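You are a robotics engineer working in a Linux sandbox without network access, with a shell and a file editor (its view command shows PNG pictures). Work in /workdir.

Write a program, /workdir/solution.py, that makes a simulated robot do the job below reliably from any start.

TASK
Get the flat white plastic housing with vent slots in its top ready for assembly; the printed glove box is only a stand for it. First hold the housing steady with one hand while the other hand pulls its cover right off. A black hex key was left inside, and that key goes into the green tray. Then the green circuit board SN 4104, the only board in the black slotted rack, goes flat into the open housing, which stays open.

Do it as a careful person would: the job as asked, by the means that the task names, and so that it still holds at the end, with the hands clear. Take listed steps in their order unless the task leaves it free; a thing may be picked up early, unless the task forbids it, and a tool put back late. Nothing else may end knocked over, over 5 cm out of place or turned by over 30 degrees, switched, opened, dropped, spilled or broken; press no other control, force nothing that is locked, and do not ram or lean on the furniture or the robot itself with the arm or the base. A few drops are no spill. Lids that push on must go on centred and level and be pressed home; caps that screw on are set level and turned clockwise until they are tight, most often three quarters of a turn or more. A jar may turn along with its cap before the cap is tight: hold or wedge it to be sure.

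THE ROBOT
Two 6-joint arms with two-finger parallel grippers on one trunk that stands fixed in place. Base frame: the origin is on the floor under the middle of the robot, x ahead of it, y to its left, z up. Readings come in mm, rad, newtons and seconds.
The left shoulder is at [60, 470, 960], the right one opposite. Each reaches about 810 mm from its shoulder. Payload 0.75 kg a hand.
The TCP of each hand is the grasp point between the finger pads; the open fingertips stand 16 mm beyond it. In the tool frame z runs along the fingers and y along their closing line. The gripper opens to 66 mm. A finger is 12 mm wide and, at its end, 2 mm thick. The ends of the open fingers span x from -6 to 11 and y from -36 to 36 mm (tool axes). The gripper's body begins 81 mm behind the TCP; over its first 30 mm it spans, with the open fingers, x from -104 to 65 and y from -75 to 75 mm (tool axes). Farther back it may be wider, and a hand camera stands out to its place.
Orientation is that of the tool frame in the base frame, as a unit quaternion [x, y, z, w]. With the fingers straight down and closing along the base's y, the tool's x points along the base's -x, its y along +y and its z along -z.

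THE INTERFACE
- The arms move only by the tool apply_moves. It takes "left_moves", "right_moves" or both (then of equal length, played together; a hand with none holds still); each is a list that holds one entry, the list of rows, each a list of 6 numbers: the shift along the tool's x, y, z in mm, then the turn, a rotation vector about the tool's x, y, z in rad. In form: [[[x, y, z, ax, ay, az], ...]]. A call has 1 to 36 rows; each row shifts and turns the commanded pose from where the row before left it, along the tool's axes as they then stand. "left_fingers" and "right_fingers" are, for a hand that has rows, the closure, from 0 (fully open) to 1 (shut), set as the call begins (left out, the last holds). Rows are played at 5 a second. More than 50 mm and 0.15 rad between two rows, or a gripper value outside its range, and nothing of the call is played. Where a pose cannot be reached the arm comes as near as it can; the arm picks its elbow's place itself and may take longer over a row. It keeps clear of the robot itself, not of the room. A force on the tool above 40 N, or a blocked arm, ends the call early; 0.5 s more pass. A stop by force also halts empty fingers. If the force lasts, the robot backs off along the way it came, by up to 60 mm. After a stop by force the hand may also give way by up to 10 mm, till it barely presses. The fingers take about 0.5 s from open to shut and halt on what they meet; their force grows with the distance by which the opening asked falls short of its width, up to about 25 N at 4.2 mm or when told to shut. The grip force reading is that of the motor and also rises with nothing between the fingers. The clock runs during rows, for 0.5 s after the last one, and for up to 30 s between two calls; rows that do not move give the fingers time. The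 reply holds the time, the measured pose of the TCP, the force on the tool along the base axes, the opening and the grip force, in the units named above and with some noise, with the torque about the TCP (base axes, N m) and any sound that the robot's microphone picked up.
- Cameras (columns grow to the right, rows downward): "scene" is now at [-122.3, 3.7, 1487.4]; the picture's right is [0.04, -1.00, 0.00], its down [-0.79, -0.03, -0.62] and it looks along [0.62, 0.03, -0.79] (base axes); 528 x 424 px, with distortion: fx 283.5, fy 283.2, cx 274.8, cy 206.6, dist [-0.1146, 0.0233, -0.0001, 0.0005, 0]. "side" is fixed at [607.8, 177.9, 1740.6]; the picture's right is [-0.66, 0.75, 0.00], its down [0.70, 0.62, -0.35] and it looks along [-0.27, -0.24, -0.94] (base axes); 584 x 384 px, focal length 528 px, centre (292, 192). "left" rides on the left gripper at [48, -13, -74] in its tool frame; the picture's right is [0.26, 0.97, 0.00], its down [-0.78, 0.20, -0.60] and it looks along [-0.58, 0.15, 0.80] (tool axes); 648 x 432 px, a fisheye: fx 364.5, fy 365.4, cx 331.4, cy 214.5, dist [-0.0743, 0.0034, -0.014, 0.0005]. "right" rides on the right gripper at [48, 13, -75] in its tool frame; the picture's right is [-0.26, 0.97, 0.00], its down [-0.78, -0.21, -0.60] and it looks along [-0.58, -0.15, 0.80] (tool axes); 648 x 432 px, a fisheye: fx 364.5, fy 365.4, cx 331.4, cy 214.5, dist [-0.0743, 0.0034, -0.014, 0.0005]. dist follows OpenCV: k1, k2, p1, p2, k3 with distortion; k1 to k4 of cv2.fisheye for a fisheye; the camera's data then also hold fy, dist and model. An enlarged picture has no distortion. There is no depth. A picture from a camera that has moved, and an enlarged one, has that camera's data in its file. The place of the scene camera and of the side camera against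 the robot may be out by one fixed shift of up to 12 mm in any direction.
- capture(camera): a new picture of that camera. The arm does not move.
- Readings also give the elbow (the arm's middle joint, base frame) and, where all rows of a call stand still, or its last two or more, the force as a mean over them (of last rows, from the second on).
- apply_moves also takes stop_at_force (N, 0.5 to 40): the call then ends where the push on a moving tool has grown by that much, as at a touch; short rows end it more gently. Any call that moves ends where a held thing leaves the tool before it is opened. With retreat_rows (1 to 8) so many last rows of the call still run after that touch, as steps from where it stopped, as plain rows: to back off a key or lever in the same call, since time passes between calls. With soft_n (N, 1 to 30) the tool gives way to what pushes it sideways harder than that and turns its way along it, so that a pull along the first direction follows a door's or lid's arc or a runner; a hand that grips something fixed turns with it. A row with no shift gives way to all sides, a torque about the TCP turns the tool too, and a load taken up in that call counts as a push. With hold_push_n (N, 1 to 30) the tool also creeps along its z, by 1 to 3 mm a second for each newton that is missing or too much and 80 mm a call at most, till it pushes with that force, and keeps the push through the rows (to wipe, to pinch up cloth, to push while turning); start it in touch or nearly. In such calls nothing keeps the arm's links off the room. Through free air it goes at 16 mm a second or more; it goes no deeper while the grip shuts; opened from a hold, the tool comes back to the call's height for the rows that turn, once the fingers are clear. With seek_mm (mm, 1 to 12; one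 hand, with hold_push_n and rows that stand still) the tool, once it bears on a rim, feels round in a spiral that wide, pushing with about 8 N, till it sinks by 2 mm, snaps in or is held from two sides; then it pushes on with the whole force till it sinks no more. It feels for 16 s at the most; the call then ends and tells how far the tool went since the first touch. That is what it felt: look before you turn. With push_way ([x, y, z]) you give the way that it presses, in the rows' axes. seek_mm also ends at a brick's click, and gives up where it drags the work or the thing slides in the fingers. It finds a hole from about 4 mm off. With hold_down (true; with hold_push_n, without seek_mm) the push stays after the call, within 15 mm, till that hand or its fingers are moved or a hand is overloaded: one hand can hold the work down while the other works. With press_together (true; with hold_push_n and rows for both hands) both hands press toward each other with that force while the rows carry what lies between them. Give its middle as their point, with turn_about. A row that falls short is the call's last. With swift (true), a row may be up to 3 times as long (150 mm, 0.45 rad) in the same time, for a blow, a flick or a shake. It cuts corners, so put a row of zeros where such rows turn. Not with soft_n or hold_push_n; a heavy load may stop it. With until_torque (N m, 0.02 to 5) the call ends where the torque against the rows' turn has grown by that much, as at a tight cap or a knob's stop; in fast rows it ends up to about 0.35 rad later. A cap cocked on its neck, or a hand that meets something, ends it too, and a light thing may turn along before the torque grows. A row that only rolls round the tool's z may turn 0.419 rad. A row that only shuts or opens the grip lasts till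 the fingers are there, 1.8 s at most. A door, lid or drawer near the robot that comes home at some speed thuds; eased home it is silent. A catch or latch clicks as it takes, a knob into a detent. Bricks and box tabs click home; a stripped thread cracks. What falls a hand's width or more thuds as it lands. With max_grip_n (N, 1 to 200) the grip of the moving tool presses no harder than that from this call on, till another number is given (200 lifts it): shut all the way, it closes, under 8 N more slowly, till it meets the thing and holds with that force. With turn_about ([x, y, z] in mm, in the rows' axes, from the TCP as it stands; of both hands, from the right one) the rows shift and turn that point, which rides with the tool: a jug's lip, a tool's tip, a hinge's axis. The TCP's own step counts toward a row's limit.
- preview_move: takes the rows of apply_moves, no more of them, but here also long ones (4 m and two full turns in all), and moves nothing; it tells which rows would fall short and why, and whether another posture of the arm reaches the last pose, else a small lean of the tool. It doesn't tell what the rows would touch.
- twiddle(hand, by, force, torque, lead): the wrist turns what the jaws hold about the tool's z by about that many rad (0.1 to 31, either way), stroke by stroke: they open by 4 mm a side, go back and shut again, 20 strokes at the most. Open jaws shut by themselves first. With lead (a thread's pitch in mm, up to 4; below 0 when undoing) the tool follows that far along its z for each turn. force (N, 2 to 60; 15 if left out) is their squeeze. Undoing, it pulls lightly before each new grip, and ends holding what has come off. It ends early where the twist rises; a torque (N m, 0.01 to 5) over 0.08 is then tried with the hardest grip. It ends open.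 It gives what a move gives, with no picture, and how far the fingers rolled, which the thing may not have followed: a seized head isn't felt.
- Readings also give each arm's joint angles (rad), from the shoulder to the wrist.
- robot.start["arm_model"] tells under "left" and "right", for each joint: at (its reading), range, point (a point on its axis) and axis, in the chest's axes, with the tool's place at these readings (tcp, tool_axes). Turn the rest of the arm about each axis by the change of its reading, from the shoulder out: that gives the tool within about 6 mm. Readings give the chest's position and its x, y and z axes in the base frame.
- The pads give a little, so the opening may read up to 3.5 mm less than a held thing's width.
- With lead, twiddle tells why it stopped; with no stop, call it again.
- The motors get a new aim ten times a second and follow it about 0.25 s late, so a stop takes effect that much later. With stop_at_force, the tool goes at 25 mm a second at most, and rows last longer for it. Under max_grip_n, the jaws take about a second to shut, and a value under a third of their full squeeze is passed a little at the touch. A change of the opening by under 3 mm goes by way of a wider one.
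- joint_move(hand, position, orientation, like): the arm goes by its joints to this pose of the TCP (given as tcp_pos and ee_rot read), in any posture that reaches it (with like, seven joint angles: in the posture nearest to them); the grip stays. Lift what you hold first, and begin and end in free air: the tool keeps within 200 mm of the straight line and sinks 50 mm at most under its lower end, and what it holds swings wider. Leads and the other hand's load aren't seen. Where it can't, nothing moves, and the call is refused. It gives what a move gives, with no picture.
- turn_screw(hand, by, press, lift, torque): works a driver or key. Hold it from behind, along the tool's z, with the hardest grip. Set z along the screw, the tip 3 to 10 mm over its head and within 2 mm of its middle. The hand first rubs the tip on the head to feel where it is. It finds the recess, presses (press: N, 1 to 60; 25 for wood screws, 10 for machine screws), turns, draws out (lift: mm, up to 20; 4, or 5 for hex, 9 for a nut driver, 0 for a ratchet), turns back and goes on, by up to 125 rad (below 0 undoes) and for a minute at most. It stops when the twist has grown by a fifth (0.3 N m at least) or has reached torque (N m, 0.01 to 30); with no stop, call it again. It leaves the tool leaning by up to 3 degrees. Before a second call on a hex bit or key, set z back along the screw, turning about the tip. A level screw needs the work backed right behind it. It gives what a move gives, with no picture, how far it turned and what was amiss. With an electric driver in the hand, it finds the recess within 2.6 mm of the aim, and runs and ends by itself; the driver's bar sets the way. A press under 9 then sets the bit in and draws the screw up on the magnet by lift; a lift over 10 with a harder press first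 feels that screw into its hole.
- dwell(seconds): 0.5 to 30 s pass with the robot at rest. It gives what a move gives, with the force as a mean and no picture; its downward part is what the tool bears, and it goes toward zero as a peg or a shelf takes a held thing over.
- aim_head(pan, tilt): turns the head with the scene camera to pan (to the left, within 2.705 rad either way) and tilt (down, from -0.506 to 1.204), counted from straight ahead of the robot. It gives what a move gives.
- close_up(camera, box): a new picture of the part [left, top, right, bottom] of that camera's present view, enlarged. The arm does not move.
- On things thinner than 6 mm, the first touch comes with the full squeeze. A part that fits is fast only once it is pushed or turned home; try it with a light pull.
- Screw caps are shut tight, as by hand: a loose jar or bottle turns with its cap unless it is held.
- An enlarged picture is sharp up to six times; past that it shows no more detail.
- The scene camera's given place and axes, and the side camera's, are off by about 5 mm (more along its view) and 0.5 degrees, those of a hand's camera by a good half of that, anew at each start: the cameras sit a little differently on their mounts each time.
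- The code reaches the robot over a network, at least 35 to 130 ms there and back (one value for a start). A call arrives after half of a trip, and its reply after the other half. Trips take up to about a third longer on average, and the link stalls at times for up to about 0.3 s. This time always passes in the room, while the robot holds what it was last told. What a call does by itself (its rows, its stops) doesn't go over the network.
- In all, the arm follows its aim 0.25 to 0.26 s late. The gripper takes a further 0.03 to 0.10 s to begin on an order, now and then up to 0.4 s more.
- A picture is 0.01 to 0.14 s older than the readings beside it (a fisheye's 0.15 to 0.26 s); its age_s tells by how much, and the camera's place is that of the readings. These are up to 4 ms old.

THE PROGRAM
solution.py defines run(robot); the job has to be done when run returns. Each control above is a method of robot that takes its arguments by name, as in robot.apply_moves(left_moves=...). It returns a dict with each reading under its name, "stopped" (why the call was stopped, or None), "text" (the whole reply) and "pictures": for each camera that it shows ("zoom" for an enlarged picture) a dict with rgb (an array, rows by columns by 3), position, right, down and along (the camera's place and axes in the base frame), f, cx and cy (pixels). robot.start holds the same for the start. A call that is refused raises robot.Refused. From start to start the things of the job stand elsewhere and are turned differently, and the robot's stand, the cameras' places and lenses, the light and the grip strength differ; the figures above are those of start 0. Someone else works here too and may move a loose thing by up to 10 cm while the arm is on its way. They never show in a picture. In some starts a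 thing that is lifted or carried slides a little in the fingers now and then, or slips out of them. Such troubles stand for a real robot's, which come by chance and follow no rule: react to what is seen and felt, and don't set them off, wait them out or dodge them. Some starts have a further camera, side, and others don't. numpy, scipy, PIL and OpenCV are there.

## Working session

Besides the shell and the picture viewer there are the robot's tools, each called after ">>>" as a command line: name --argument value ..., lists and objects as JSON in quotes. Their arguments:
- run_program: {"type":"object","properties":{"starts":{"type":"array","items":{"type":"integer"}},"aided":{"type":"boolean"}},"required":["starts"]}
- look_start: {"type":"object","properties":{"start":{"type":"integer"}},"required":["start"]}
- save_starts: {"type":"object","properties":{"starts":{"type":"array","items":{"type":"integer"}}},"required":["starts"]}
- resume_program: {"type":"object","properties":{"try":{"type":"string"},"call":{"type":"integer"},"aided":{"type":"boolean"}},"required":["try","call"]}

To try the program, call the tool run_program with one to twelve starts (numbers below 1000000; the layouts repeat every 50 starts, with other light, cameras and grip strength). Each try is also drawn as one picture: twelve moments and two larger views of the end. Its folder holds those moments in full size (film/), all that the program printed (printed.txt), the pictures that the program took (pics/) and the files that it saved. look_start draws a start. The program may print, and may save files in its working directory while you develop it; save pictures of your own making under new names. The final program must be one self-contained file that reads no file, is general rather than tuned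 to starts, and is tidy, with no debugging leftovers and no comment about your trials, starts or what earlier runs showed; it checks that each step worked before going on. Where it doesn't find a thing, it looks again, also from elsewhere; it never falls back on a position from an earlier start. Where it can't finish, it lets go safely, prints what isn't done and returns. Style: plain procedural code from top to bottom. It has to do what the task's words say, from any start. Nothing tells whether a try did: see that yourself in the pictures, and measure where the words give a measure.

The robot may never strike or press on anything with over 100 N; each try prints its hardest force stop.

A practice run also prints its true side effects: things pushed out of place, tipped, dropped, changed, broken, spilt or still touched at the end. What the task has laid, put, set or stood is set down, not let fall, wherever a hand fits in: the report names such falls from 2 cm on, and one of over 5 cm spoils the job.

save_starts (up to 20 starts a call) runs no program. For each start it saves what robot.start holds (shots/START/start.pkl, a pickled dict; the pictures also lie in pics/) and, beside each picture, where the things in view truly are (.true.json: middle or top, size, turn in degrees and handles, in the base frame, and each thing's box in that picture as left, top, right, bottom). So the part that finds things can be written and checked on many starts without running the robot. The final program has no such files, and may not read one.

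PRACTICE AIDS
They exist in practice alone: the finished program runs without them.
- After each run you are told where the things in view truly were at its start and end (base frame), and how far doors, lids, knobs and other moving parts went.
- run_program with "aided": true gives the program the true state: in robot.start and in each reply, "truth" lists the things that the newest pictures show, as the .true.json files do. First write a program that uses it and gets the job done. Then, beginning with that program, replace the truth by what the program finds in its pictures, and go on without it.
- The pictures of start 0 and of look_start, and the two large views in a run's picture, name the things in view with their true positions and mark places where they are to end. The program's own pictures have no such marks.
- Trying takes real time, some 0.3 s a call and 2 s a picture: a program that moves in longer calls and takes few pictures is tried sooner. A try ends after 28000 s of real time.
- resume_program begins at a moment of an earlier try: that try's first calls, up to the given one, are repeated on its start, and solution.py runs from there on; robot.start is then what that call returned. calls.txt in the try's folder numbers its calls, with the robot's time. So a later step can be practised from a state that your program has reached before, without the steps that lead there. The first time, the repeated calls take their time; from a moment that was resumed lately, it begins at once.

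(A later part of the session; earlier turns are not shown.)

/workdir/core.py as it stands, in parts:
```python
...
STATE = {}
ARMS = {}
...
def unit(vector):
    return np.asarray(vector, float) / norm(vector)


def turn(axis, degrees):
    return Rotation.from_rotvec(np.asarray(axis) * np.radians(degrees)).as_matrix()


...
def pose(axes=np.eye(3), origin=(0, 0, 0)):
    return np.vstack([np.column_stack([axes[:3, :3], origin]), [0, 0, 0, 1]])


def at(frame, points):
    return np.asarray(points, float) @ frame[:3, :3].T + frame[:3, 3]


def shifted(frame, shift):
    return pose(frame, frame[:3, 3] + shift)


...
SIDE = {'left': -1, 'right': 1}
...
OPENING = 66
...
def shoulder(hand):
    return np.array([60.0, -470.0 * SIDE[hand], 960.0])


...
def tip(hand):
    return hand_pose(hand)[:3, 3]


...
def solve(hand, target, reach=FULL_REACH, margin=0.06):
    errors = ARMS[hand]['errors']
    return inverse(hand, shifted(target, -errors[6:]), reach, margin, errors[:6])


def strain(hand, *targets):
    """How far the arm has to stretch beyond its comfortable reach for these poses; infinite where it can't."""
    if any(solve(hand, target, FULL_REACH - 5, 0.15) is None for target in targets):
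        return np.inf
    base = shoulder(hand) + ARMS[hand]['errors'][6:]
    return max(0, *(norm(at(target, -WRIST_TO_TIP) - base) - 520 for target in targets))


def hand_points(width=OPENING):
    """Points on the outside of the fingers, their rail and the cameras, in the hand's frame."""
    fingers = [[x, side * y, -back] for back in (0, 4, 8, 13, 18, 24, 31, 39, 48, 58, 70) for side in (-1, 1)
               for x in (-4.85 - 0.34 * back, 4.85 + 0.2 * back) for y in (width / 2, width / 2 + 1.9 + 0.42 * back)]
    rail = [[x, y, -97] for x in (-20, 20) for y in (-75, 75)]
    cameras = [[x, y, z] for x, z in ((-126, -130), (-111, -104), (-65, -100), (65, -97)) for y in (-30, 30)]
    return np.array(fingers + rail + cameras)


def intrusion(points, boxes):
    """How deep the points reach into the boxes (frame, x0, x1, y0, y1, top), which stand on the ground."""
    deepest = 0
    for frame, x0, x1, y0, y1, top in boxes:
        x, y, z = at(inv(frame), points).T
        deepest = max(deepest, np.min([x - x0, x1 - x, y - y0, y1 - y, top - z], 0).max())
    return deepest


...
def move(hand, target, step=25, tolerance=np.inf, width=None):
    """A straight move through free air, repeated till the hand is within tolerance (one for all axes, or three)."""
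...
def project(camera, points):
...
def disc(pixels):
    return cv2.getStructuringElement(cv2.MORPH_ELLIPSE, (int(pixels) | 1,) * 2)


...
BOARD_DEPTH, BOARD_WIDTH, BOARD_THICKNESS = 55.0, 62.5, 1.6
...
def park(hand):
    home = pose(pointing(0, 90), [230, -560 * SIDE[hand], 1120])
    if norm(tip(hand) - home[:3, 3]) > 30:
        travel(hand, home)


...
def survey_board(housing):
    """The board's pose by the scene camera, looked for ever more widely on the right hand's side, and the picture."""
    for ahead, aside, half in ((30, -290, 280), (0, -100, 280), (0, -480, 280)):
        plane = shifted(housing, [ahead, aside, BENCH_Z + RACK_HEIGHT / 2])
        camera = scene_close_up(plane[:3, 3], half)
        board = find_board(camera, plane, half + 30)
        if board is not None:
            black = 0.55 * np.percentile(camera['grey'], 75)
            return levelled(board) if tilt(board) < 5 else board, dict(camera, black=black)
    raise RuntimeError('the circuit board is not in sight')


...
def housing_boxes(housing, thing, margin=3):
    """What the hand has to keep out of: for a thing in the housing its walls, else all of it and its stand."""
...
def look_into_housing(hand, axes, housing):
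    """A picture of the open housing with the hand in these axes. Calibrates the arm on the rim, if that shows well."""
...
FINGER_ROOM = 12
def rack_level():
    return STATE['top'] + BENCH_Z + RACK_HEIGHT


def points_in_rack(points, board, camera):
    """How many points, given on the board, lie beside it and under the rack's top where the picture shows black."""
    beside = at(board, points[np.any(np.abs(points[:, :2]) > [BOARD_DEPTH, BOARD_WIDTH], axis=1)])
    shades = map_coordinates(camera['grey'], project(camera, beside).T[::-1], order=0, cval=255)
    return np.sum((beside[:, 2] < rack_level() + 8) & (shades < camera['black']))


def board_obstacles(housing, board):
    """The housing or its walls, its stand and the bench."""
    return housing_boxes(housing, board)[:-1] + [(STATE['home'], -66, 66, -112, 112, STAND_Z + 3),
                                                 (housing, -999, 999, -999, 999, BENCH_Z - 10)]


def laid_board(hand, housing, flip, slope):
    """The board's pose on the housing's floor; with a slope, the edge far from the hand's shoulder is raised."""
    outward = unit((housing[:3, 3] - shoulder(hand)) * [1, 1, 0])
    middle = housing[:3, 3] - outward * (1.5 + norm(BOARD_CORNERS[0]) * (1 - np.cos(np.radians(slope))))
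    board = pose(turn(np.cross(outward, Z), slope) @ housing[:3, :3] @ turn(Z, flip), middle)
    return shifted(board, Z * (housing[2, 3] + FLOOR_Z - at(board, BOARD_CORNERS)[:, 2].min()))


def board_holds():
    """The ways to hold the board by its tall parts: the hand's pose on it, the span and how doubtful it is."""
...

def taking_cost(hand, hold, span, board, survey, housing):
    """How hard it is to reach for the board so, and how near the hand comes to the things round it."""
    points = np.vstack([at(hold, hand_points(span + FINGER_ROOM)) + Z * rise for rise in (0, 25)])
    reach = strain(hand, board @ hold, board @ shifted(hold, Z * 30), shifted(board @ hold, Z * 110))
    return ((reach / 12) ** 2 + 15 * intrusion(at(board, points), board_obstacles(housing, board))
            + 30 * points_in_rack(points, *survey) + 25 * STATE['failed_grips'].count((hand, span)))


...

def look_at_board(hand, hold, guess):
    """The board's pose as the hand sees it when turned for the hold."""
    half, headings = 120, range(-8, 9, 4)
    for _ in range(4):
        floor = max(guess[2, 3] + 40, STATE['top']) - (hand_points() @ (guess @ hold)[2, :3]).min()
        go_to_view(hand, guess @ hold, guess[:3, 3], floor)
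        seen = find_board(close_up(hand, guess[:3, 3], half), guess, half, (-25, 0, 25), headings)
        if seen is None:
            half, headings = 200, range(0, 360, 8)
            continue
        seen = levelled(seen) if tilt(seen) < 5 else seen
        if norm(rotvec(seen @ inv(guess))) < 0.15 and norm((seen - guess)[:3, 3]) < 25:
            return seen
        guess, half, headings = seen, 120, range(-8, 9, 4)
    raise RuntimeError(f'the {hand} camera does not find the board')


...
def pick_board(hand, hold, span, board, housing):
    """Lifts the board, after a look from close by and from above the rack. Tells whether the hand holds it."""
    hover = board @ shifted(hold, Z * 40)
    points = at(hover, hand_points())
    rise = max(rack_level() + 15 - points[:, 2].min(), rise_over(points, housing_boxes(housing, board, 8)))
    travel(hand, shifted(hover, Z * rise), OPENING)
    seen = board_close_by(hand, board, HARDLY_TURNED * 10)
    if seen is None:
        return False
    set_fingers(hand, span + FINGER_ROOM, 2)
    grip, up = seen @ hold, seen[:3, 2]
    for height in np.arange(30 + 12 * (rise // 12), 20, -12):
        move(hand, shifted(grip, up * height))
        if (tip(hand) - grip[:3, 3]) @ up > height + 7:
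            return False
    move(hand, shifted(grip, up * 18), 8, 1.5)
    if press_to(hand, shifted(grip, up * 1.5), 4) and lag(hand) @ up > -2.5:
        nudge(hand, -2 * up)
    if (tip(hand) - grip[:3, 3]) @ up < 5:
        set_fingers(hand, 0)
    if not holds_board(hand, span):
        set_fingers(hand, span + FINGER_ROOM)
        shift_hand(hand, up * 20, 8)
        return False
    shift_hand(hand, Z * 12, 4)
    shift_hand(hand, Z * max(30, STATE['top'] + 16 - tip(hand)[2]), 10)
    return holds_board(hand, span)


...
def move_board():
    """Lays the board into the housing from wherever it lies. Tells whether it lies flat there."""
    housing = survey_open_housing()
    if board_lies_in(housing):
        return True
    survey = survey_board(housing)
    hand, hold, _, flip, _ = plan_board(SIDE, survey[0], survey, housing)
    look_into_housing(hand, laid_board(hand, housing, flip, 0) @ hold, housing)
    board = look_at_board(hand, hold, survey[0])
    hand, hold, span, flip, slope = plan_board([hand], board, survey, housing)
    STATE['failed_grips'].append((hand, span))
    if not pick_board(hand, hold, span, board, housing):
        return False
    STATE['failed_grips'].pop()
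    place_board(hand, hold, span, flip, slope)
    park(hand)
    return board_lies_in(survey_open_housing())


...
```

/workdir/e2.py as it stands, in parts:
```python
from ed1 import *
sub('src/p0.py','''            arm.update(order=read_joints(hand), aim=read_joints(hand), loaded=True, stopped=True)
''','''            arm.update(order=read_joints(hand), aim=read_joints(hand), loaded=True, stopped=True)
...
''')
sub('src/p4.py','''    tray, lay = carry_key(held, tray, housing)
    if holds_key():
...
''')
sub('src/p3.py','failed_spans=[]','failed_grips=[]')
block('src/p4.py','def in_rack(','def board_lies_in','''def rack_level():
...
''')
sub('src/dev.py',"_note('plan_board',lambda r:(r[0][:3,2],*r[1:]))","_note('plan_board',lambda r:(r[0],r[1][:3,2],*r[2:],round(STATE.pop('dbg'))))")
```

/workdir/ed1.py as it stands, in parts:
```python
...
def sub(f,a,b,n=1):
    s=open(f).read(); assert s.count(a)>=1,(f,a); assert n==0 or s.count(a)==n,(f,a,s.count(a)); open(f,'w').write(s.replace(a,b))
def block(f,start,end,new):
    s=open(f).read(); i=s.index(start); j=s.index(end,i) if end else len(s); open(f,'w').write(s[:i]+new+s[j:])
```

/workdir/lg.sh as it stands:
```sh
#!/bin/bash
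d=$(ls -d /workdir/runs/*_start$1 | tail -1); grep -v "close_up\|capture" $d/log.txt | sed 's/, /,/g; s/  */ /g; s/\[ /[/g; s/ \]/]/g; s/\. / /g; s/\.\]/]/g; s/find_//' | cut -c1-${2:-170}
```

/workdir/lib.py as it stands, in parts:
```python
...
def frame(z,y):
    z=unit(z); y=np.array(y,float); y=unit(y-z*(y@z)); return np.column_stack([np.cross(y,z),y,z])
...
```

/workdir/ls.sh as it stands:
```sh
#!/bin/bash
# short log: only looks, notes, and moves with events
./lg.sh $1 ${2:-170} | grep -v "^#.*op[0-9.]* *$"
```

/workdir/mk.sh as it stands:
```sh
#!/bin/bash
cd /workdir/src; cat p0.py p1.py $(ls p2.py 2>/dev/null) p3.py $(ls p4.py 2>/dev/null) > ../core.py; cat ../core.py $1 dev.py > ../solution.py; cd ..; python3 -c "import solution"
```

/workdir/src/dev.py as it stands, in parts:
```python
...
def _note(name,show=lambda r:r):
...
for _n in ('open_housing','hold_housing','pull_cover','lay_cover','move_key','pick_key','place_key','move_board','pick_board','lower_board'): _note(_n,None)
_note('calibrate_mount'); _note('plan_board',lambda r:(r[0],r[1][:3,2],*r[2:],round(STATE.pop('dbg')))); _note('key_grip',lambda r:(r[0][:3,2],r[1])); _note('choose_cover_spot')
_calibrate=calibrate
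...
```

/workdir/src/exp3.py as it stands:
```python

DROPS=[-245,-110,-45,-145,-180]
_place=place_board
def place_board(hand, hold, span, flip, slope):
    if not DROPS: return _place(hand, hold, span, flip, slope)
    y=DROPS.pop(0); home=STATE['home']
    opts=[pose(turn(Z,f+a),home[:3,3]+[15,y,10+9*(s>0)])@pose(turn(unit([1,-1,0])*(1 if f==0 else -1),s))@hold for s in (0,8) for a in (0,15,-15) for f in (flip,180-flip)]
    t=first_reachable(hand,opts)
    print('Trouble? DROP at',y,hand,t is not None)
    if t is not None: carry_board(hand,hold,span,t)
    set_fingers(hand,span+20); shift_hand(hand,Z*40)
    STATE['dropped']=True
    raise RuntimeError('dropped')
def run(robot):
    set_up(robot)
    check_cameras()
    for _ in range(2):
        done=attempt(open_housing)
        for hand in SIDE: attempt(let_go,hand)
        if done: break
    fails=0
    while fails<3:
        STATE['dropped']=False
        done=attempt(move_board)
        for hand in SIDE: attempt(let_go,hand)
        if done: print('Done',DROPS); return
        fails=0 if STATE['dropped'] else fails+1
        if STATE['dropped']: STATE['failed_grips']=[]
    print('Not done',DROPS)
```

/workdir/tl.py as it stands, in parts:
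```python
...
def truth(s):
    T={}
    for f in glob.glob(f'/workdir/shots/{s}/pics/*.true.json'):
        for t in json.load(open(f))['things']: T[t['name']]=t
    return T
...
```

View /workdir/a.png

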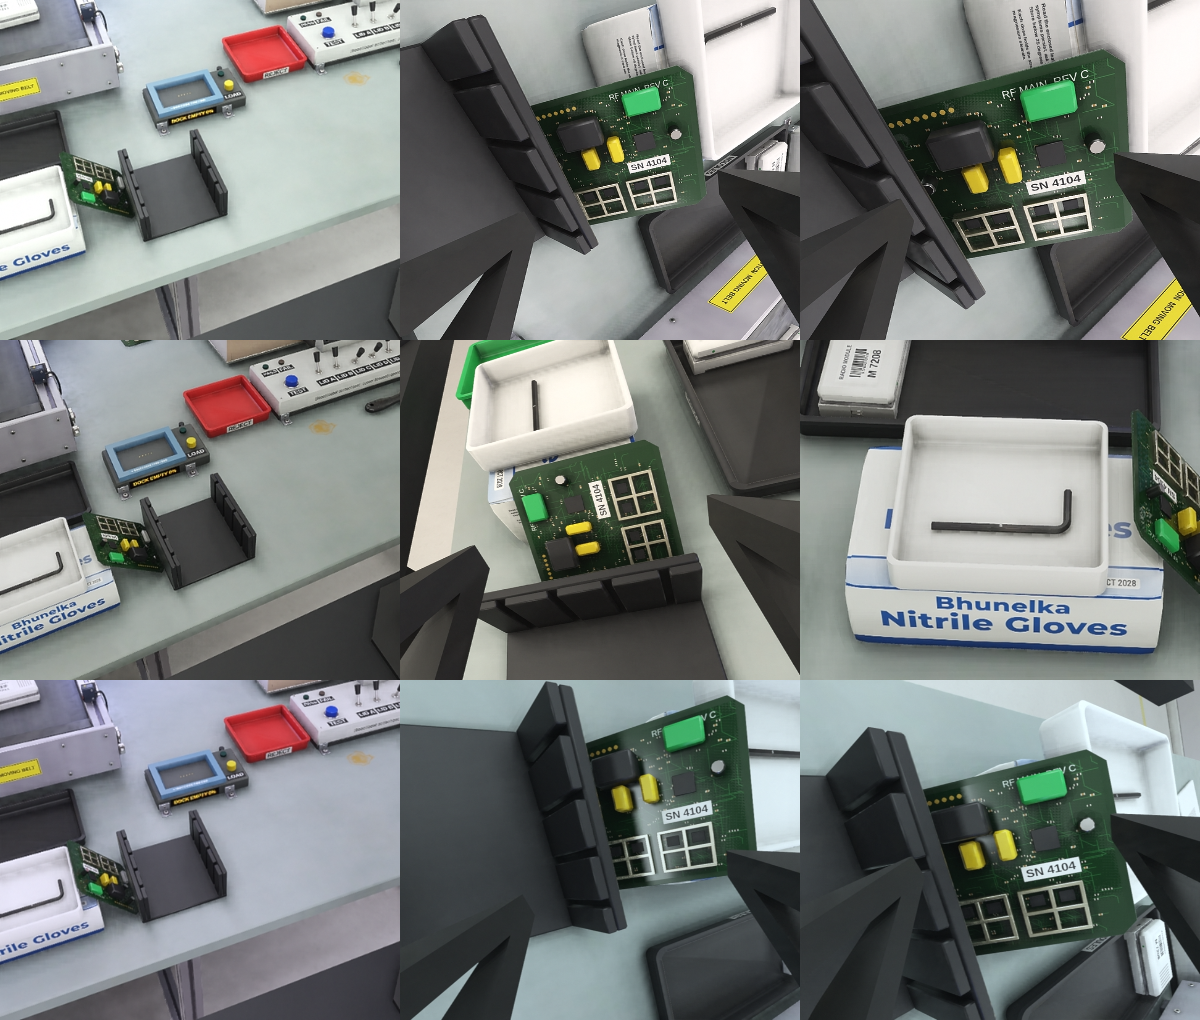

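```bash
cd /workdir && cat > e3.py <<'E'
from ed1 import *
block('src/p0.py','def hand_points','def intrusion','''def hand_points(width=OPENING):
    """Points on the outside of the fingers, their rail and the body with its cameras, in the hand's frame."""
    fingers = [[x, side * y, -back] for back in (0, 4, 8, 13, 18, 24, 31, 39, 48, 58, 70, 83, 97) for side in (-1, 1)
               for x in (-4.85 - 0.34 * back, 4.85 + 0.2 * back) for y in (width / 2, width / 2 + 1.9 + 0.42 * back)]
    rail = [[x, y, -97] for x in (-20, 20) for y in (-75, 75)]
    body = [[x, y, z] for x, z in ((-126, -130), (-111, -104), (-88, -102), (-65, -100), (65, -97)) for y in (-30, 30)]
    return np.array(fingers + rail + body)


''')
block('src/p4.py','def points_in_rack','def board_obstacles','''def points_in_rack(points, board, rack):
    """How many points lie under the rack's top, not straight over the board, and where the picture shows black."""
    under = at(inv(board), points)
    under = under - np.outer(under[:, 2] / board[2, 2], board[2, :3])
    beside = np.any(np.abs(under[:, :2]) > [BOARD_DEPTH - 2, BOARD_WIDTH - 2], axis=1)
    black = map_coordinates(rack['black'], project(rack, points).T[::-1], order=0)
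    return np.sum(beside & black & (points[:, 2] < rack_level() + 8))


def way_up(grip):
    """The most upright way that leads between the fingers."""
    return unit(Z - grip[2, 1] * grip[:3, 1])


''')
block('src/p4.py','def taking_cost','def look_at_board','''def taking_cost(hand, grip, span, board, rack, housing):
    """How hard it is to reach the grip, and how near the hand comes to the things round the board."""
    way = [shifted(grip, way_up(grip) * height) for height in (0, 18)]
    points = np.vstack([at(frame, hand_points(span + FINGER_ROOM)) for frame in way])
    return ((strain(hand, *way, shifted(grip, Z * 110)) / 12) ** 2 + 25 * STATE['failed_grips'].count((hand, span))
            + 15 * intrusion(points, board_obstacles(housing, board)) + 25 * points_in_rack(points, board, rack))


def plan_board(board, rack, housing):
    """The easiest way to take and lay the board: its cost, the hand, the hand's pose on the board, span, flip, slope."""
    best, boxes = (np.inf,), housing_boxes(housing, housing)
    for (hold, span, doubt), hand in product(board_holds(), SIDE):
        taking = doubt + taking_cost(hand, board @ hold, span, board, rack, housing)
        for flip, slope in product((0, 180), range(0, 19, 3)) if taking < best[0] else ():
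            laying = laid_board(hand, housing, flip, slope) @ hold
            cost = taking + 5 * slope + (strain(hand, laying, shifted(laying, Z * 40)) / 10) ** 2
            if cost < best[0] and not intrusion(at(laying, hand_points(span + 2)), boxes):
                cost += 15 * np.abs(solve(hand, laying) - solve(hand, board @ hold)).max()
                best = (cost, hand, hold, span, flip, slope) if cost < best[0] else best
    if best[0] == np.inf:
        raise RuntimeError('the board is out of reach')
    return best


''')
block('src/p4.py',"    grip, up = seen @ hold, seen[:3, 2]","    move(hand, shifted(grip, up * 18), 8, 1.5)",'''    grip, up = seen @ hold, way_up(seen @ hold)
    for height in (rise + 22, 12):
        above = shifted(grip, up * 18 + Z * height)
        move(hand, above)
        if norm(tip(hand) - above[:3, 3]) > 8:
            return False
''')
sub('src/p4.py',"    hover = board @ shifted(hold, Z * 40)\n","    hover = shifted(board @ hold, way_up(board @ hold) * 18 + Z * 22)\n")
sub('src/p4.py',"    for height in (rise + 22, 12):\n","    for height in np.arange(12 + 15 * (rise // 15), 0, -15):\n")
block('src/p4.py',"    survey = survey_board(housing)","    STATE['failed_grips'].append",'''    board, rack = survey_board(housing)
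    looked = None
    for _ in range(3):
        cost, hand, hold, span, flip, slope = plan_board(board, rack, housing)
        if hand == looked:
            break
        if looked:
            park(looked)
        look_into_housing(hand, laid_board(hand, housing, flip, 0) @ hold, housing)
        board, looked = look_at_board(hand, hold, board), hand
    if cost > 500:
        raise RuntimeError('the board lies where no hand can grip it')
''')
sub('src/p3.py',"""            black = 0.55 * np.percentile(camera['grey'], 75)
""","""            black = cv2.erode(camera['grey'], disc(7)) < 0.55 * np.percentile(camera['grey'], 75)
""")
sub('src/dev.py',"_note('plan_board',lambda r:(r[0],r[1][:3,2],*r[2:],round(STATE.pop('dbg'))))","_note('plan_board',lambda r:(round(r[0]),r[1],r[2][:3,2],*r[3:]))")
E
python3 e3.py && ./mk.sh exp.py && cat > an36.py <<'E'
from core import *
from tl import truth
import core,time,sys
from collections import Counter
STATE.update(top=900.,failed_grips=[])
for h in SIDE: ARMS[h]=dict(errors=np.zeros(9),mount=pose(origin=[44.5,13*SIDE[h],-90]))
if len(sys.argv)>1: exec(sys.argv[1])
holds=list(board_holds()); core.board_holds=lambda: holds; print(len(holds))
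def pir(points,board,R):
    under = at(inv(board), points); under = under - np.outer(under[:, 2] / board[2, 2], board[2, :3])
    beside = np.any(np.abs(under[:, :2]) > [BOARD_DEPTH - 2, BOARD_WIDTH - 2], axis=1)
    x,y,z=(points-R).T
    return np.sum(beside&(x>-78)&(x<110)&(abs(y)<82)&(points[:,2]<868))
core.points_in_rack=pir
SC=dict(U=(-267,835.6,26.3),gapR=(-145,840.6,39.5),gapL=(-168,837.4,-35))
for s in range(0,50,3):
    T=truth(s); H=pose(origin=[*T['board housing']['centre'][:2],900]); R=np.array(T['board rack']['centre']); STATE['home']=H
    right, left = (norm((H[:3, 3] - shoulder(hand))[:2]) for hand in ('right', 'left'))
    shift = (np.clip(right - 630, 0, 36) * unit([-0.45, -0.9, 0]) if right > left else np.clip(left - 640, 0, 36) * unit([-0.45, 0.9, 0]))
    o=[]
    for n,(y,z,t) in SC.items():
      for f in (0,180)[:1+(n=='gapR')]:
        B=pose(turn(X,t)@turn(Z,f),[H[0,3]+12,H[1,3]+y,z])
        try:
            c,hand,hold,span,flip,slope=plan_board(B,R,shifted(H,shift)); G=B@hold
            pts=np.vstack([at(shifted(G,way_up(G)*h),hand_points(span+12)) for h in (0,18)])
            o.append(f"{n}{f}:{c:.0f}{hand[0]}{span:.0f} k{pir(pts,B,R)} i{intrusion(pts,board_obstacles(shifted(H,shift),B)):.0f}")
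        except RuntimeError: o.append(f'{n}{f}:NONE')
    print(s,H[:2,3],*o,sep=' | ',flush=True)
E
python3 an36.py
```

```text
74
0 | [490. -52.] | U0:116r23 k1 i0 | gapR0:65r36 k0 i0 | gapR180:66r36 k0 i0 | gapL0:38r36 k0 i0
3 | [440.   8.] | U0:117r23 k1 i0 | gapR0:57r36 k0 i0 | gapR180:59r36 k0 i0 | gapL0:30r36 k0 i0
6 | [440. 120.] | U0:174r36 k3 i0 | gapR0:168r36 k0 i0 | gapR180:161r36 k0 i0 | gapL0:461l26 k0 i27
9 | [390.  42.] | U0:119r23 k1 i0 | gapR0:52r36 k0 i0 | gapR180:56r36 k0 i0 | gapL0:24r36 k0 i0
12 | [521. 100.] | U0:676r36 k21 i0 | gapR0:815r36 k23 i0 | gapR180:887r36 k28 i0 | gapL0:658l26 k0 i39
15 | [490.  74.] | U0:192r36 k3 i0 | gapR0:198r36 k0 i0 | gapR180:166r36 k0 i0 | gapL0:569r26 k0 i29
18 | [367. 100.] | U0:126r36 k3 i0 | gapR0:64r36 k0 i0 | gapR180:67r36 k0 i0 | gapL0:45r36 k0 i0
21 | [390. 111.] | U0:130r36 k3 i0 | gapR0:79r36 k0 i0 | gapR180:79r36 k0 i0 | gapL0:59r36 k0 i0
24 | [440.  -4.] | U0:103r23 k1 i0 | gapR0:53r36 k0 i0 | gapR180:55r36 k0 i0 | gapL0:26r36 k0 i0
27 | [359.  50.] | U0:108r23 k1 i0 | gapR0:50r36 k0 i0 | gapR180:51r36 k0 i0 | gapL0:16r36 k0 i0
30 | [440.  49.] | U0:131r36 k3 i0 | gapR0:77r36 k0 i0 | gapR180:79r36 k0 i0 | gapL0:47r36 k0 i0
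33 | [417.  50.] | U0:127r36 k3 i0 | gapR0:67r36 k0 i0 | gapR180:70r36 k0 i0 | gapL0:37r36 k0 i0
36 | [440.  -7.] | U0:100r23 k1 i0 | gapR0:52r36 k0 i0 | gapR180:54r36 k0 i0 | gapL0:25r36 k0 i0
39 | [390. -53.] | U0:51r23 k0 i0 | gapR0:48r36 k0 i0 | gapR180:49r36 k0 i0 | gapL0:9r36 k0 i0
42 | [440. -94.] | U0:59r23 k0 i0 | gapR0:49r36 k0 i0 | gapR180:51r36 k0 i0 | gapL0:9r36 k0 i0
45 | [449. 100.] | U0:162r36 k3 i0 | gapR0:149r36 k0 i0 | gapR180:135r36 k0 i0 | gapL0:490l26 k0 i27
48 | [356. 100.] | U0:126r36 k3 i0 | gapR0:61r36 k0 i0 | gapR180:65r36 k0 i0 | gapL0:39r36 k0 i0
```

```bash
cd /workdir && ./mk.sh exp3.py
```

```text
(no output)
```

>>> run_program --starts '[22,9,20,15,33,44]' --aided true

```text
start 22: the program ran to its end; ended at 579 s after 257 calls; force stops 0; side effects: none; picture: runs/035_start22/film.png
truly, at the start (base frame, mm): board housing middle [440.0, 104.0, 880.0], turned -90.0 degrees; green pass tray top [452.0, 418.0, 804.0], turned -5.0 degrees; circuit board middle [458.0, -166.0, 868.0], turned -90.0 degrees; near housing well top [440.0, 104.0, 870.0], turned -90.0 degrees; housing cover middle [440.0, 104.0, 897.0], turned -90.0 degrees; box of nitrile gloves middle [440.0, 104.0, 833.0], turned -90.0 degrees; board rack middle [440.0, -166.0, 830.0], turned -90.0 degrees; parts tray middle [632.0, 134.0, 811.0], turned -90.0 degrees; pass tray middle [452.0, 418.0, 812.0], turned -5.0 degrees; radio module middle [632.0, 229.0, 819.0], turned -2.0 degrees; belt direction switch middle [628.0, 350.0, 886.0], turned to -25.0 degrees (shut -25.0, open 25.0)
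truly, at the end (base frame, mm): board housing middle [421.0, 76.0, 880.0], turned -90.0 degrees; hex key middle [391.0, 70.0, 872.0], turned -87.0 degrees; green pass tray top [452.0, 418.0, 804.0], turned -5.0 degrees; circuit board middle [457.0, 60.0, 902.0], turned -105.0 degrees; near housing well top [421.0, 76.0, 870.0], turned -90.0 degrees; housing cover middle [444.0, 634.0, 803.0], turned -76.0 degrees; pass tray middle [452.0, 418.0, 812.0], turned -5.0 degrees
truly, parts that move: belt direction switch turns from -25 (shut) to 25 (open) degrees: -25 at the start, -25 to -25 on the way, -25 at the end; belt stop button slides from 0 (shut) to 4 (open) mm: -0 at the start, -0 to -0 on the way, -0 at the end; shuttle switch turns from -25 (shut) to 25 (open) degrees: -25 at the start, -25 to -25 on the way, -25 at the end; belt start button slides from 0 (shut) to 4 (open) mm: -0 at the start, -0 to -0 on the way, -0 at the end; reset button slides from 0 (shut) to 4 (open) mm: -0 at the start, -0 to -0 on the way, -0 at the end; belt speed dial turns from 0 (shut) to 180 (open) degrees: 90 at the start, 90 to 90 on the way, 90 at the end; main switch turns from 0 (shut) to 90 (open) degrees: 90 at the start, 90 to 90 on the way, 90 at the end; firmware button slides from 0 (shut) to 4 (open) mm: -0 at the start, -0 to -0 on the way, -0 at the end
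Trouble? DROP at -245 right True
Trouble: dropped.
Trouble? DROP at -110 right True
Trouble: dropped.
Trouble: the right hand cannot get a view of [417.  79. 890.].
Trouble? DROP at -45 right True
Trouble: dropped.
Trouble: the left camera does not find the board.
Trouble: the left hand cannot get a view of [285. -94. 737.].
Trouble: the board is out of reach.
Not done [-145, -180]

start 9: the program ran to its end; ended at 675 s after 343 calls; force stops 0; side effects: none; picture: runs/035_start9/film.png
truly, at the start (base frame, mm): board housing middle [390.0, 42.0, 880.0], turned -90.0 degrees; green pass tray top [328.0, 276.0, 804.0], turned 176.0 degrees; circuit board middle [408.0, -228.0, 868.0], turned -90.0 degrees; near housing well top [390.0, 42.0, 870.0], turned -90.0 degrees; housing cover middle [390.0, 42.0, 897.0], turned -90.0 degrees; board rack middle [390.0, -228.0, 830.0], turned -90.0 degrees; box of nitrile gloves middle [390.0, 42.0, 833.0], turned -90.0 degrees; pass tray middle [328.0, 276.0, 812.0], turned 176.0 degrees; belt direction switch middle [578.0, 400.0, 886.0], turned to -25.0 degrees (shut -25.0, open 25.0); firmware button middle [585.0, -295.0, 833.0], slid to -0.0 (shut 0.0, open 4.0); radio module middle [582.0, 167.0, 819.0], turned -2.0 degrees; parts tray middle [582.0, 72.0, 811.0], turned -90.0 degrees; belt stop button middle [590.0, 460.0, 868.0], slid to -0.0 (shut 0.0, open 4.0); shuttle switch middle [653.0, 400.0, 886.0], turned to -25.0 degrees (shut -25.0, open 25.0); belt start button middle [590.0, 515.0, 868.0], slid to -0.0 (shut 0.0, open 4.0); reset button middle [662.0, 460.0, 868.0], slid to -0.0 (shut 0.0, open 4.0)
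truly, at the end (base frame, mm): board housing middle [390.0, 40.0, 880.0], turned -90.0 degrees; green pass tray top [328.0, 276.0, 804.0], turned 176.0 degrees; circuit board middle [393.0, 41.0, 882.0], turned -90.0 degrees; near housing well top [390.0, 40.0, 870.0], turned -90.0 degrees; housing cover middle [384.0, 502.0, 803.0], turned -60.0 degrees; pass tray middle [328.0, 276.0, 812.0], turned 176.0 degrees; main switch middle [595.0, 585.0, 874.0], turned to 90.0 degrees (shut 0.0, open 90.0); belt start button middle [590.0, 515.0, 868.0], slid to -0.0 (shut 0.0, open 4.0)
truly, parts that move: belt direction switch turns from -25 (shut) to 25 (open) degrees: -25 at the start, -25 to -25 on the way, -25 at the end; firmware button slides from 0 (shut) to 4 (open) mm: -0 at the start, -0 to -0 on the way, -0 at the end; belt stop button slides from 0 (shut) to 4 (open) mm: -0 at the start, -0 to -0 on the way, -0 at the end; shuttle switch turns from -25 (shut) to 25 (open) degrees: -25 at the start, -25 to -25 on the way, -25 at the end; belt start button slides from 0 (shut) to 4 (open) mm: -0 at the start, -0 to -0 on the way, -0 at the end; reset button slides from 0 (shut) to 4 (open) mm: -0 at the start, -0 to -0 on the way, -0 at the end; main switch turns from 0 (shut) to 90 (open) degrees: 90 at the start, 90 to 90 on the way, 90 at the end; kitchen scale tare button slides from 0 (shut) to 2 (open) mm: -0 at the start, -0 to -0 on the way, -0 at the end
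Trouble? DROP at -245 right True
Trouble: dropped.
Trouble? DROP at -110 right True
Trouble: dropped.
Trouble? DROP at -45 right True
Trouble: dropped.
Trouble? DROP at -145 left True
Trouble: dropped.
Trouble? DROP at -180 right True
Trouble: dropped.
Done []

start 20: the program ran to its end; ended at 498 s after 235 calls; force stops 0; side effects: none; picture: runs/035_start20/film.png
truly, at the start (base frame, mm): board housing middle [440.0, 81.0, 880.0], turned -90.0 degrees; green pass tray top [447.0, 316.0, 804.0], turned 147.0 degrees; circuit board middle [459.0, -189.0, 868.0], turned -90.0 degrees; near housing well top [440.0, 81.0, 870.0], turned -90.0 degrees; housing cover middle [440.0, 81.0, 897.0], turned -90.0 degrees; board rack middle [440.0, -189.0, 830.0], turned -90.0 degrees; box of nitrile gloves middle [440.0, 81.0, 833.0], turned -90.0 degrees; pass tray middle [447.0, 316.0, 812.0], turned 147.0 degrees; belt direction switch middle [628.0, 350.0, 886.0], turned to -25.0 degrees (shut -25.0, open 25.0); radio module middle [632.0, 206.0, 819.0], turned -2.0 degrees; belt stop button middle [640.0, 410.0, 868.0], slid to -0.0 (shut 0.0, open 4.0); parts tray middle [632.0, 111.0, 811.0], turned -90.0 degrees; shuttle switch middle [703.0, 350.0, 886.0], turned to -25.0 degrees (shut -25.0, open 25.0); belt start button middle [640.0, 465.0, 868.0], slid to -0.0 (shut 0.0, open 4.0); reset button middle [712.0, 410.0, 868.0], slid to -0.0 (shut 0.0, open 4.0); firmware button middle [635.0, -345.0, 833.0], slid to -0.0 (shut 0.0, open 4.0)
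truly, at the end (base frame, mm): board housing middle [419.0, 57.0, 880.0], turned -90.0 degrees; hex key middle [419.0, 56.0, 872.0], turned -90.0 degrees; green pass tray top [447.0, 316.0, 804.0], turned 147.0 degrees; circuit board middle [455.0, 37.0, 902.0], turned -90.0 degrees; near housing well top [419.0, 57.0, 870.0], turned -90.0 degrees; housing cover middle [442.0, 600.0, 803.0], turned -75.0 degrees
truly, parts that move: belt direction switch turns from -25 (shut) to 25 (open) degrees: -25 at the start, -25 to -25 on the way, -25 at the end; belt stop button slides from 0 (shut) to 4 (open) mm: -0 at the start, -0 to -0 on the way, -0 at the end; shuttle switch turns from -25 (shut) to 25 (open) degrees: -25 at the start, -25 to -25 on the way, -25 at the end; belt start button slides from 0 (shut) to 4 (open) mm: -0 at the start, -0 to -0 on the way, -0 at the end; reset button slides from 0 (shut) to 4 (open) mm: -0 at the start, -0 to -0 on the way, -0 at the end; firmware button slides from 0 (shut) to 4 (open) mm: -0 at the start, -0 to -0 on the way, -0 at the end; belt speed dial turns from 0 (shut) to 180 (open) degrees: 90 at the start, 90 to 90 on the way, 90 at the end; main switch turns from 0 (shut) to 90 (open) degrees: 90 at the start, 90 to 90 on the way, 90 at the end
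Trouble? DROP at -245 right True
Trouble: dropped.
Trouble? DROP at -110 right True
Trouble: dropped.
Trouble? DROP at -45 right True
Trouble: dropped.
Trouble: the board is out of reach.
Trouble: the board is out of reach.
Trouble: the right hand cannot get a view of [ 739. -393.  747.].
Not done [-145, -180]

start 15: the program ran to its end; ended at 452 s after 268 calls; force stops 0; side effects: board tipped; board was dropped, not set down; picture: runs/035_start15/film.png
truly, at the start (base frame, mm): board housing middle [490.0, 74.0, 880.0], turned -90.0 degrees; green pass tray top [433.0, 346.0, 804.0], turned 76.0 degrees; circuit board middle [509.0, -196.0, 868.0], turned -90.0 degrees; near housing well top [490.0, 74.0, 870.0], turned -90.0 degrees; housing cover middle [490.0, 74.0, 897.0], turned -90.0 degrees; board rack middle [490.0, -196.0, 830.0], turned -90.0 degrees; box of nitrile gloves middle [490.0, 74.0, 833.0], turned -90.0 degrees; pass tray middle [433.0, 346.0, 812.0], turned 76.0 degrees; belt direction switch middle [678.0, 300.0, 886.0], turned to -25.0 degrees (shut -25.0, open 25.0); radio module middle [682.0, 199.0, 819.0], turned -2.0 degrees; belt stop button middle [690.0, 360.0, 868.0], slid to -0.0 (shut 0.0, open 4.0); parts tray middle [682.0, 104.0, 811.0], turned -90.0 degrees; belt start button middle [690.0, 415.0, 868.0], slid to -0.0 (shut 0.0, open 4.0); shuttle switch middle [753.0, 300.0, 886.0], turned to -25.0 degrees (shut -25.0, open 25.0)
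truly, at the end (base frame, mm): board housing middle [473.0, 41.0, 880.0], turned -89.0 degrees; hex key middle [473.0, 41.0, 872.0], turned -89.0 degrees; green pass tray top [433.0, 346.0, 804.0], turned 76.0 degrees; circuit board middle [516.0, -94.0, 837.0], turned -93.0 degrees; near housing well top [473.0, 41.0, 870.0], turned -89.0 degrees; pass tray middle [433.0, 346.0, 812.0], turned 76.0 degrees
truly, parts that move: belt direction switch turns from -25 (shut) to 25 (open) degrees: -25 at the start, -25 to -25 on the way, -25 at the end; belt stop button slides from 0 (shut) to 4 (open) mm: -0 at the start, -0 to -0 on the way, -0 at the end; belt start button slides from 0 (shut) to 4 (open) mm: -0 at the start, -0 to -0 on the way, -0 at the end; shuttle switch turns from -25 (shut) to 25 (open) degrees: -25 at the start, -25 to -25 on the way, -25 at the end; reset button slides from 0 (shut) to 4 (open) mm: -0 at the start, -0 to -0 on the way, -0 at the end; belt speed dial turns from 0 (shut) to 180 (open) degrees: 90 at the start, 90 to 90 on the way, 90 at the end; main switch turns from 0 (shut) to 90 (open) degrees: 90 at the start, 90 to 90 on the way, 90 at the end; firmware button slides from 0 (shut) to 4 (open) mm: -0 at the start, -0 to -0 on the way, -0 at the end
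Trouble? DROP at -245 right True
Trouble: dropped.
Trouble? DROP at -110 right True
Trouble: dropped.
Trouble: the board is out of reach.
Trouble: the board is out of reach.
Trouble: the board is out of reach.
Not done [-45, -145, -180]

start 33: the program ran to its end; ended at 594 s after 306 calls; force stops 0; side effects: none; picture: runs/035_start33/film.png
truly, at the start (base frame, mm): board housing middle [417.0, 50.0, 880.0], turned -90.0 degrees; green pass tray top [478.0, 343.0, 804.0], turned 177.0 degrees; circuit board middle [436.0, -220.0, 868.0], turned -90.0 degrees; near housing well top [417.0, 50.0, 870.0], turned -90.0 degrees; housing cover middle [417.0, 50.0, 897.0], turned -90.0 degrees; board rack middle [417.0, -220.0, 830.0], turned -90.0 degrees; box of nitrile gloves middle [417.0, 50.0, 833.0], turned -90.0 degrees; pass tray middle [478.0, 343.0, 812.0], turned 177.0 degrees; parts tray middle [609.0, 80.0, 811.0], turned -90.0 degrees; radio module middle [609.0, 175.0, 819.0], turned -2.0 degrees; belt direction switch middle [678.0, 350.0, 886.0], turned to -25.0 degrees (shut -25.0, open 25.0)
truly, at the end (base frame, mm): board housing middle [420.0, 47.0, 880.0], turned -89.0 degrees; hex key middle [444.0, 30.0, 872.0], turned -91.0 degrees; green pass tray top [478.0, 343.0, 804.0], turned 177.0 degrees; circuit board middle [422.0, 47.0, 883.0], turned -90.0 degrees; near housing well top [420.0, 47.0, 870.0], turned -89.0 degrees; housing cover middle [493.0, 586.0, 803.0], turned -60.0 degrees
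truly, parts that move: belt direction switch turns from -25 (shut) to 25 (open) degrees: -25 at the start, -25 to -25 on the way, -25 at the end; belt stop button slides from 0 (shut) to 4 (open) mm: -0 at the start, -0 to -0 on the way, -0 at the end; shuttle switch turns from -25 (shut) to 25 (open) degrees: -25 at the start, -25 to -25 on the way, -25 at the end; belt start button slides from 0 (shut) to 4 (open) mm: -0 at the start, -0 to -0 on the way, -0 at the end; reset button slides from 0 (shut) to 4 (open) mm: -0 at the start, -0 to -0 on the way, -0 at the end; firmware button slides from 0 (shut) to 4 (open) mm: -0 at the start, -0 to -0 on the way, -0 at the end; main switch turns from 0 (shut) to 90 (open) degrees: 90 at the start, 90 to 90 on the way, 90 at the end; kitchen scale tare button slides from 0 (shut) to 2 (open) mm: -0 at the start, -0 to -0 on the way, -0 at the end
Trouble? DROP at -245 right True
Trouble: dropped.
Trouble? DROP at -110 right True
Trouble: dropped.
Trouble? DROP at -45 right True
Trouble: dropped.
Trouble? DROP at -145 left True
Trouble: dropped.
Trouble? DROP at -180 right True
Trouble: dropped.
Done []

start 44: the program ran to its end; ended at 454 s after 228 calls; force stops 0; side effects: none; picture: runs/035_start44/film.png
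truly, at the start (base frame, mm): board housing middle [373.0, 50.0, 880.0], turned -90.0 degrees; green pass tray top [355.0, 256.0, 804.0], turned 90.0 degrees; circuit board middle [352.0, -218.0, 814.0], turned 0.0 degrees; near housing well top [373.0, 50.0, 870.0], turned -90.0 degrees; housing cover middle [373.0, 50.0, 897.0], turned -90.0 degrees; pass tray middle [355.0, 256.0, 812.0], turned 90.0 degrees; box of nitrile gloves middle [373.0, 50.0, 833.0], turned -90.0 degrees; board rack middle [373.0, -220.0, 830.0], turned -90.0 degrees; radio module middle [565.0, 175.0, 819.0], turned -2.0 degrees; parts tray middle [565.0, 80.0, 811.0], turned -90.0 degrees; belt direction switch middle [628.0, 350.0, 886.0], turned to -25.0 degrees (shut -25.0, open 25.0); belt stop button middle [640.0, 410.0, 868.0], slid to -0.0 (shut 0.0, open 4.0); shuttle switch middle [703.0, 350.0, 886.0], turned to -25.0 degrees (shut -25.0, open 25.0); belt start button middle [640.0, 465.0, 868.0], slid to -0.0 (shut 0.0, open 4.0); firmware button middle [635.0, -345.0, 833.0], slid to -0.0 (shut 0.0, open 4.0); reset button middle [712.0, 410.0, 868.0], slid to -0.0 (shut 0.0, open 4.0)
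truly, at the end (base frame, mm): board housing middle [375.0, 46.0, 880.0], turned -90.0 degrees; hex key middle [375.0, 47.0, 872.0], turned -90.0 degrees; green pass tray top [355.0, 256.0, 804.0], turned 90.0 degrees; circuit board middle [386.0, 7.0, 902.0], turned 92.0 degrees; near housing well top [375.0, 46.0, 870.0], turned -90.0 degrees; housing cover middle [439.0, 489.0, 803.0], turned -60.0 degrees
truly, parts that move: belt direction switch turns from -25 (shut) to 25 (open) degrees: -25 at the start, -25 to -25 on the way, -25 at the end; belt stop button slides from 0 (shut) to 4 (open) mm: -0 at the start, -0 to -0 on the way, -0 at the end; shuttle switch turns from -25 (shut) to 25 (open) degrees: -25 at the start, -25 to -25 on the way, -25 at the end; belt start button slides from 0 (shut) to 4 (open) mm: -0 at the start, -0 to -0 on the way, -0 at the end; firmware button slides from 0 (shut) to 4 (open) mm: -0 at the start, -0 to -0 on the way, -0 at the end; reset button slides from 0 (shut) to 4 (open) mm: -0 at the start, -0 to -0 on the way, -0 at the end; belt speed dial turns from 0 (shut) to 180 (open) degrees: 90 at the start, 90 to 90 on the way, 90 at the end; main switch turns from 0 (shut) to 90 (open) degrees: 90 at the start, 90 to 90 on the way, 90 at the end
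Trouble? DROP at -245 right True
Trouble: dropped.
Trouble? DROP at -110 right True
Trouble: dropped.
Trouble? DROP at -45 right True
Trouble: dropped.
Trouble: the board is out of reach.
Trouble: the board is out of reach.
Trouble: the board is out of reach.
Not done [-145, -180]
```

```bash
cd /workdir; for s in 22 20 44; do echo "#### $s"; ./ls.sh $s 150 | sed -n '/DROP at -45/,$p' | grep -v "calibrate\|== " | sed 's/array//' | head -22; done; echo "#### 15";  ./ls.sh 15 150 | sed -n '/DROP at -110/,$p' | grep -v "calibrate\|== " | head -14;  ./ls.sh 22 150 | grep -B6 "cannot get a view of .417"
```

```text
#### 22
Trouble? DROP at -45 right True
#207 402s r n3 [439 -55 951] lag[0.3 1.1 1.7] d578 F34 op35.0 B[465,-50,956]/90/40 
#209 414s r n50 [472 69 934] lag[0.9 1.6 0.5] d576 F5 op35.0 B[456,57,923]/-104/14 
#210 415s r n1 [472 70 930] lag[0.9 0.7 0.9] d577 F29 op35.0 B[455,57,920]/-104/13 
#211 416s r n0 [472 70 931] lag[0.9 0.1 0.5] d577 F28 op55.1 B[457,60,902]/-105/0 
#212 418s r n3 [472 69 970] lag[0.6 1.5 1] d587 F26 op55.1 radio module[915,30,915]/-84/0 
Trouble: dropped.
 35 rim [417.3 81.3 905.1] h0.0 t0.0 3.8 
 36 board [456.8 65.9 898.5] h-15.0 t0.4 (0.76,0.94,2) 
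board in housing [39.5 -15.4 23.3] 0.4480160602920955
 37 board [264 -90 769] h75.5 t33.1 (0.48,0.38,4) 
 = plan_board (629,'left',([0.4, 0 ,-0.9]),26.5,0,0)
#224 461s l n24 [385 95 983] lag[0.2 -2.6 -0.8] d493 F16 op66.1 radio module[632,229,819]/-2/0 
 38 rim_close_by None 6.2 
 39 board None (0.32,0.07,1) 
 40 board None (0.44,0.16,5) 
 41 board None (0.41,0.12,1) 
 42 board None (0.44,0.15,5) 
Trouble: the left camera does not find the board.
 43 rim [417.1 81.3 905.1] h-0.0 t0.0 3.8 
 44 board [456.5 65.9 898.8] h-15.1 t0.5 (0.77,0.95,2) 
board in housing [39.4 -15.4 23.7] 0.47100967465097127
#### 20
Trouble? DROP at -45 right True
#198 387s r n3 [414 -76 951] lag[0.4 0.3 0.5] d565 F10 op34.9 B[422,-70,954]/90/38 
#200 397s r n42 [491 51 923] lag[-1.7 -0.6 -2.5] d580 F5 op34.9 B[456,38,917]/-90/1 radio module[915,30,915]/-84/0 
#201 398s r n1 [490 50 918] lag[-0.3 0.3 2.7] d580 F7 op34.9 B[456,37,912]/-90/1 
#202 400s r n0 [489 50 915] lag[0.8 1 4.9] d580 F27 op55.1 B[455,37,902]/-90/0 
Trouble: dropped.
 32 rim [432.1 60.3 905.8] h-0.2 t0.0 4.1 
 33 board [473.2 39.5 898.6] h0.1 t0.3 (0.75,0.99,1) 
board in housing [41.1 -20.7 22.8] 0.34899513969524915
 34 board [857.9 -439.3 646] h34.5 t41.1 (0.53,0.41,6) 
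Trouble: the board is out of reach.
 35 rim [432.2 60.2 905.8] h-0.2 t0.0 4.1 
 36 board [473.4 39.5 898.4] h0.1 t0.4 (0.74,1.0,1) 
board in housing [41.3 -20.6 22.6] 0.3730465118271123
 37 board [802.8 -417.9 694.1] h32.8 t30.6 (0.54,0.36,5) 
Trouble: the board is out of reach.
 38 rim [432.3 60.3 905.8] h-0.2 t0.0 4.1 
 39 board [473.3 39.5 898.5] h0.1 t0.3 (0.75,1.0,1) 
board in housing [41.2 -20.6 22.7] 0.3487889590247262
 40 board [738.7 -393.4 747.4] h34.1 t23.3 (0.53,0.38,5) 
 = plan_board (1158,'right',([0.4,-0 ,-0.9]),23.0,0,18)
#233 491s r n27 [330 25 972] lag[0.5 -0.2 0.2] d567 F24 op66.0 radio module[632,206,819]/-2/0 
#### 44
Trouble? DROP at -45 right True
#194 369s r n3 [398 -89 968] lag[0.7 0.5 -0.2] d526 F9 op35.2 B[383,-103,953]/-90/37 
#196 381s r n53 [360 -4 925] lag[-0 -0.2 -1.9] d505 F21 op34.8 B[387,9,914]/92/5 
#197 382s r n1 [360 -5 922] lag[0.2 0.5 0.4] d503 F21 op34.8 B[387,8,912]/92/5 
#198 384s r n0 [360 -5 923] lag[0.3 0.5 -0.5] d503 F19 op56.0 B[386,7,902]/92/0 
Trouble: dropped.
 32 rim [367.3 48 908.7] h0.6 t0.0 4.0 
 33 board [380.3 10.5 904.4] h-177.7 t0.5 (0.76,0.94,1) 
board in housing [12.6 -37.6 25.7] 0.5002705125806972
 34 board [750.9 -388.4 714.6] h-42.6 t32.9 (0.52,0.48,3) 
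Trouble: the board is out of reach.
 35 rim [367.3 48 908.7] h0.6 t0.0 4.0 
 36 board [380.1 10.5 904.6] h-177.7 t0.5 (0.76,0.93,1) 
board in housing [12.5 -37.7 25.9] 0.5296092182784987
 37 board [759.3 -390.4 707.2] h-42.2 t34.6 (0.5,0.47,3) 
Trouble: the board is out of reach.
 38 rim [367.3 48 908.7] h0.5 t0.0 3.9 
 39 board [380.2 10.5 904.6] h-177.7 t0.5 (0.76,0.93,1) 
board in housing [12.6 -37.5 25.8] 0.5151333446425047
 40 board [752.6 -389.5 714.2] h-43.3 t32.6 (0.5,0.43,3) 
Trouble: the board is out of reach.
Not done [-145,-180]
#### 15
Trouble? DROP at -110 right True
#216 348s r n3 [522 -182 950] lag[0.3 -0.8 1.3] d585 F34 op34.9 B[501,-198,941]/-90/28 
#218 359s r n45 [484 -43 920] lag[-0.5 1.5 -0.5] d543 F7 op34.9 B[503,-32,915]/92/5 
#220 361s r n0 [484 -42 916] lag[-0.6 1.3 2.5] d542 F6 op56.0 B[521,-49,863]/84/89 
#221 363s r n3 [484 -42 959] lag[0.4 -0.5 -2.7] d555 F11 op56.0 B[516,-94,837]/-93/139 
Trouble: dropped.
 47 rim [471.5 47.9 904.9] h0.8 t0.0 2.9 
 48 rim [471.9 47.8 904.9] h0.6 t0.0 2.7 
 49 rim [472.6 48 904.9] h0.7 t0.0 2.8 
 50 board None (0.35,0.23,1) 
 51 board [827.8 -457.6 704.3] h22.3 t20.8 (0.53,0.44,4) 
Trouble: the board is out of reach.
 52 rim [471.5 47.9 904.9] h0.5 t0.0 2.8 
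 53 rim [471.7 47.8 904.9] h0.8 t0.0 2.9 
Trouble: dropped.
== move_board
 25 rim [416.9 79.2 905.1] h0.1 t0.0 5.6 
 26 board None (0.31,0.23,1) 
 27 board [455.8 -41 862.8] h169.8 t23.1 (0.61,0.44,2) 
 = plan_board (139,'right',array([-0.1, 0 ,-1]),23.0,180,18)
Trouble: the right hand cannot get a view of [417 79 890].
```

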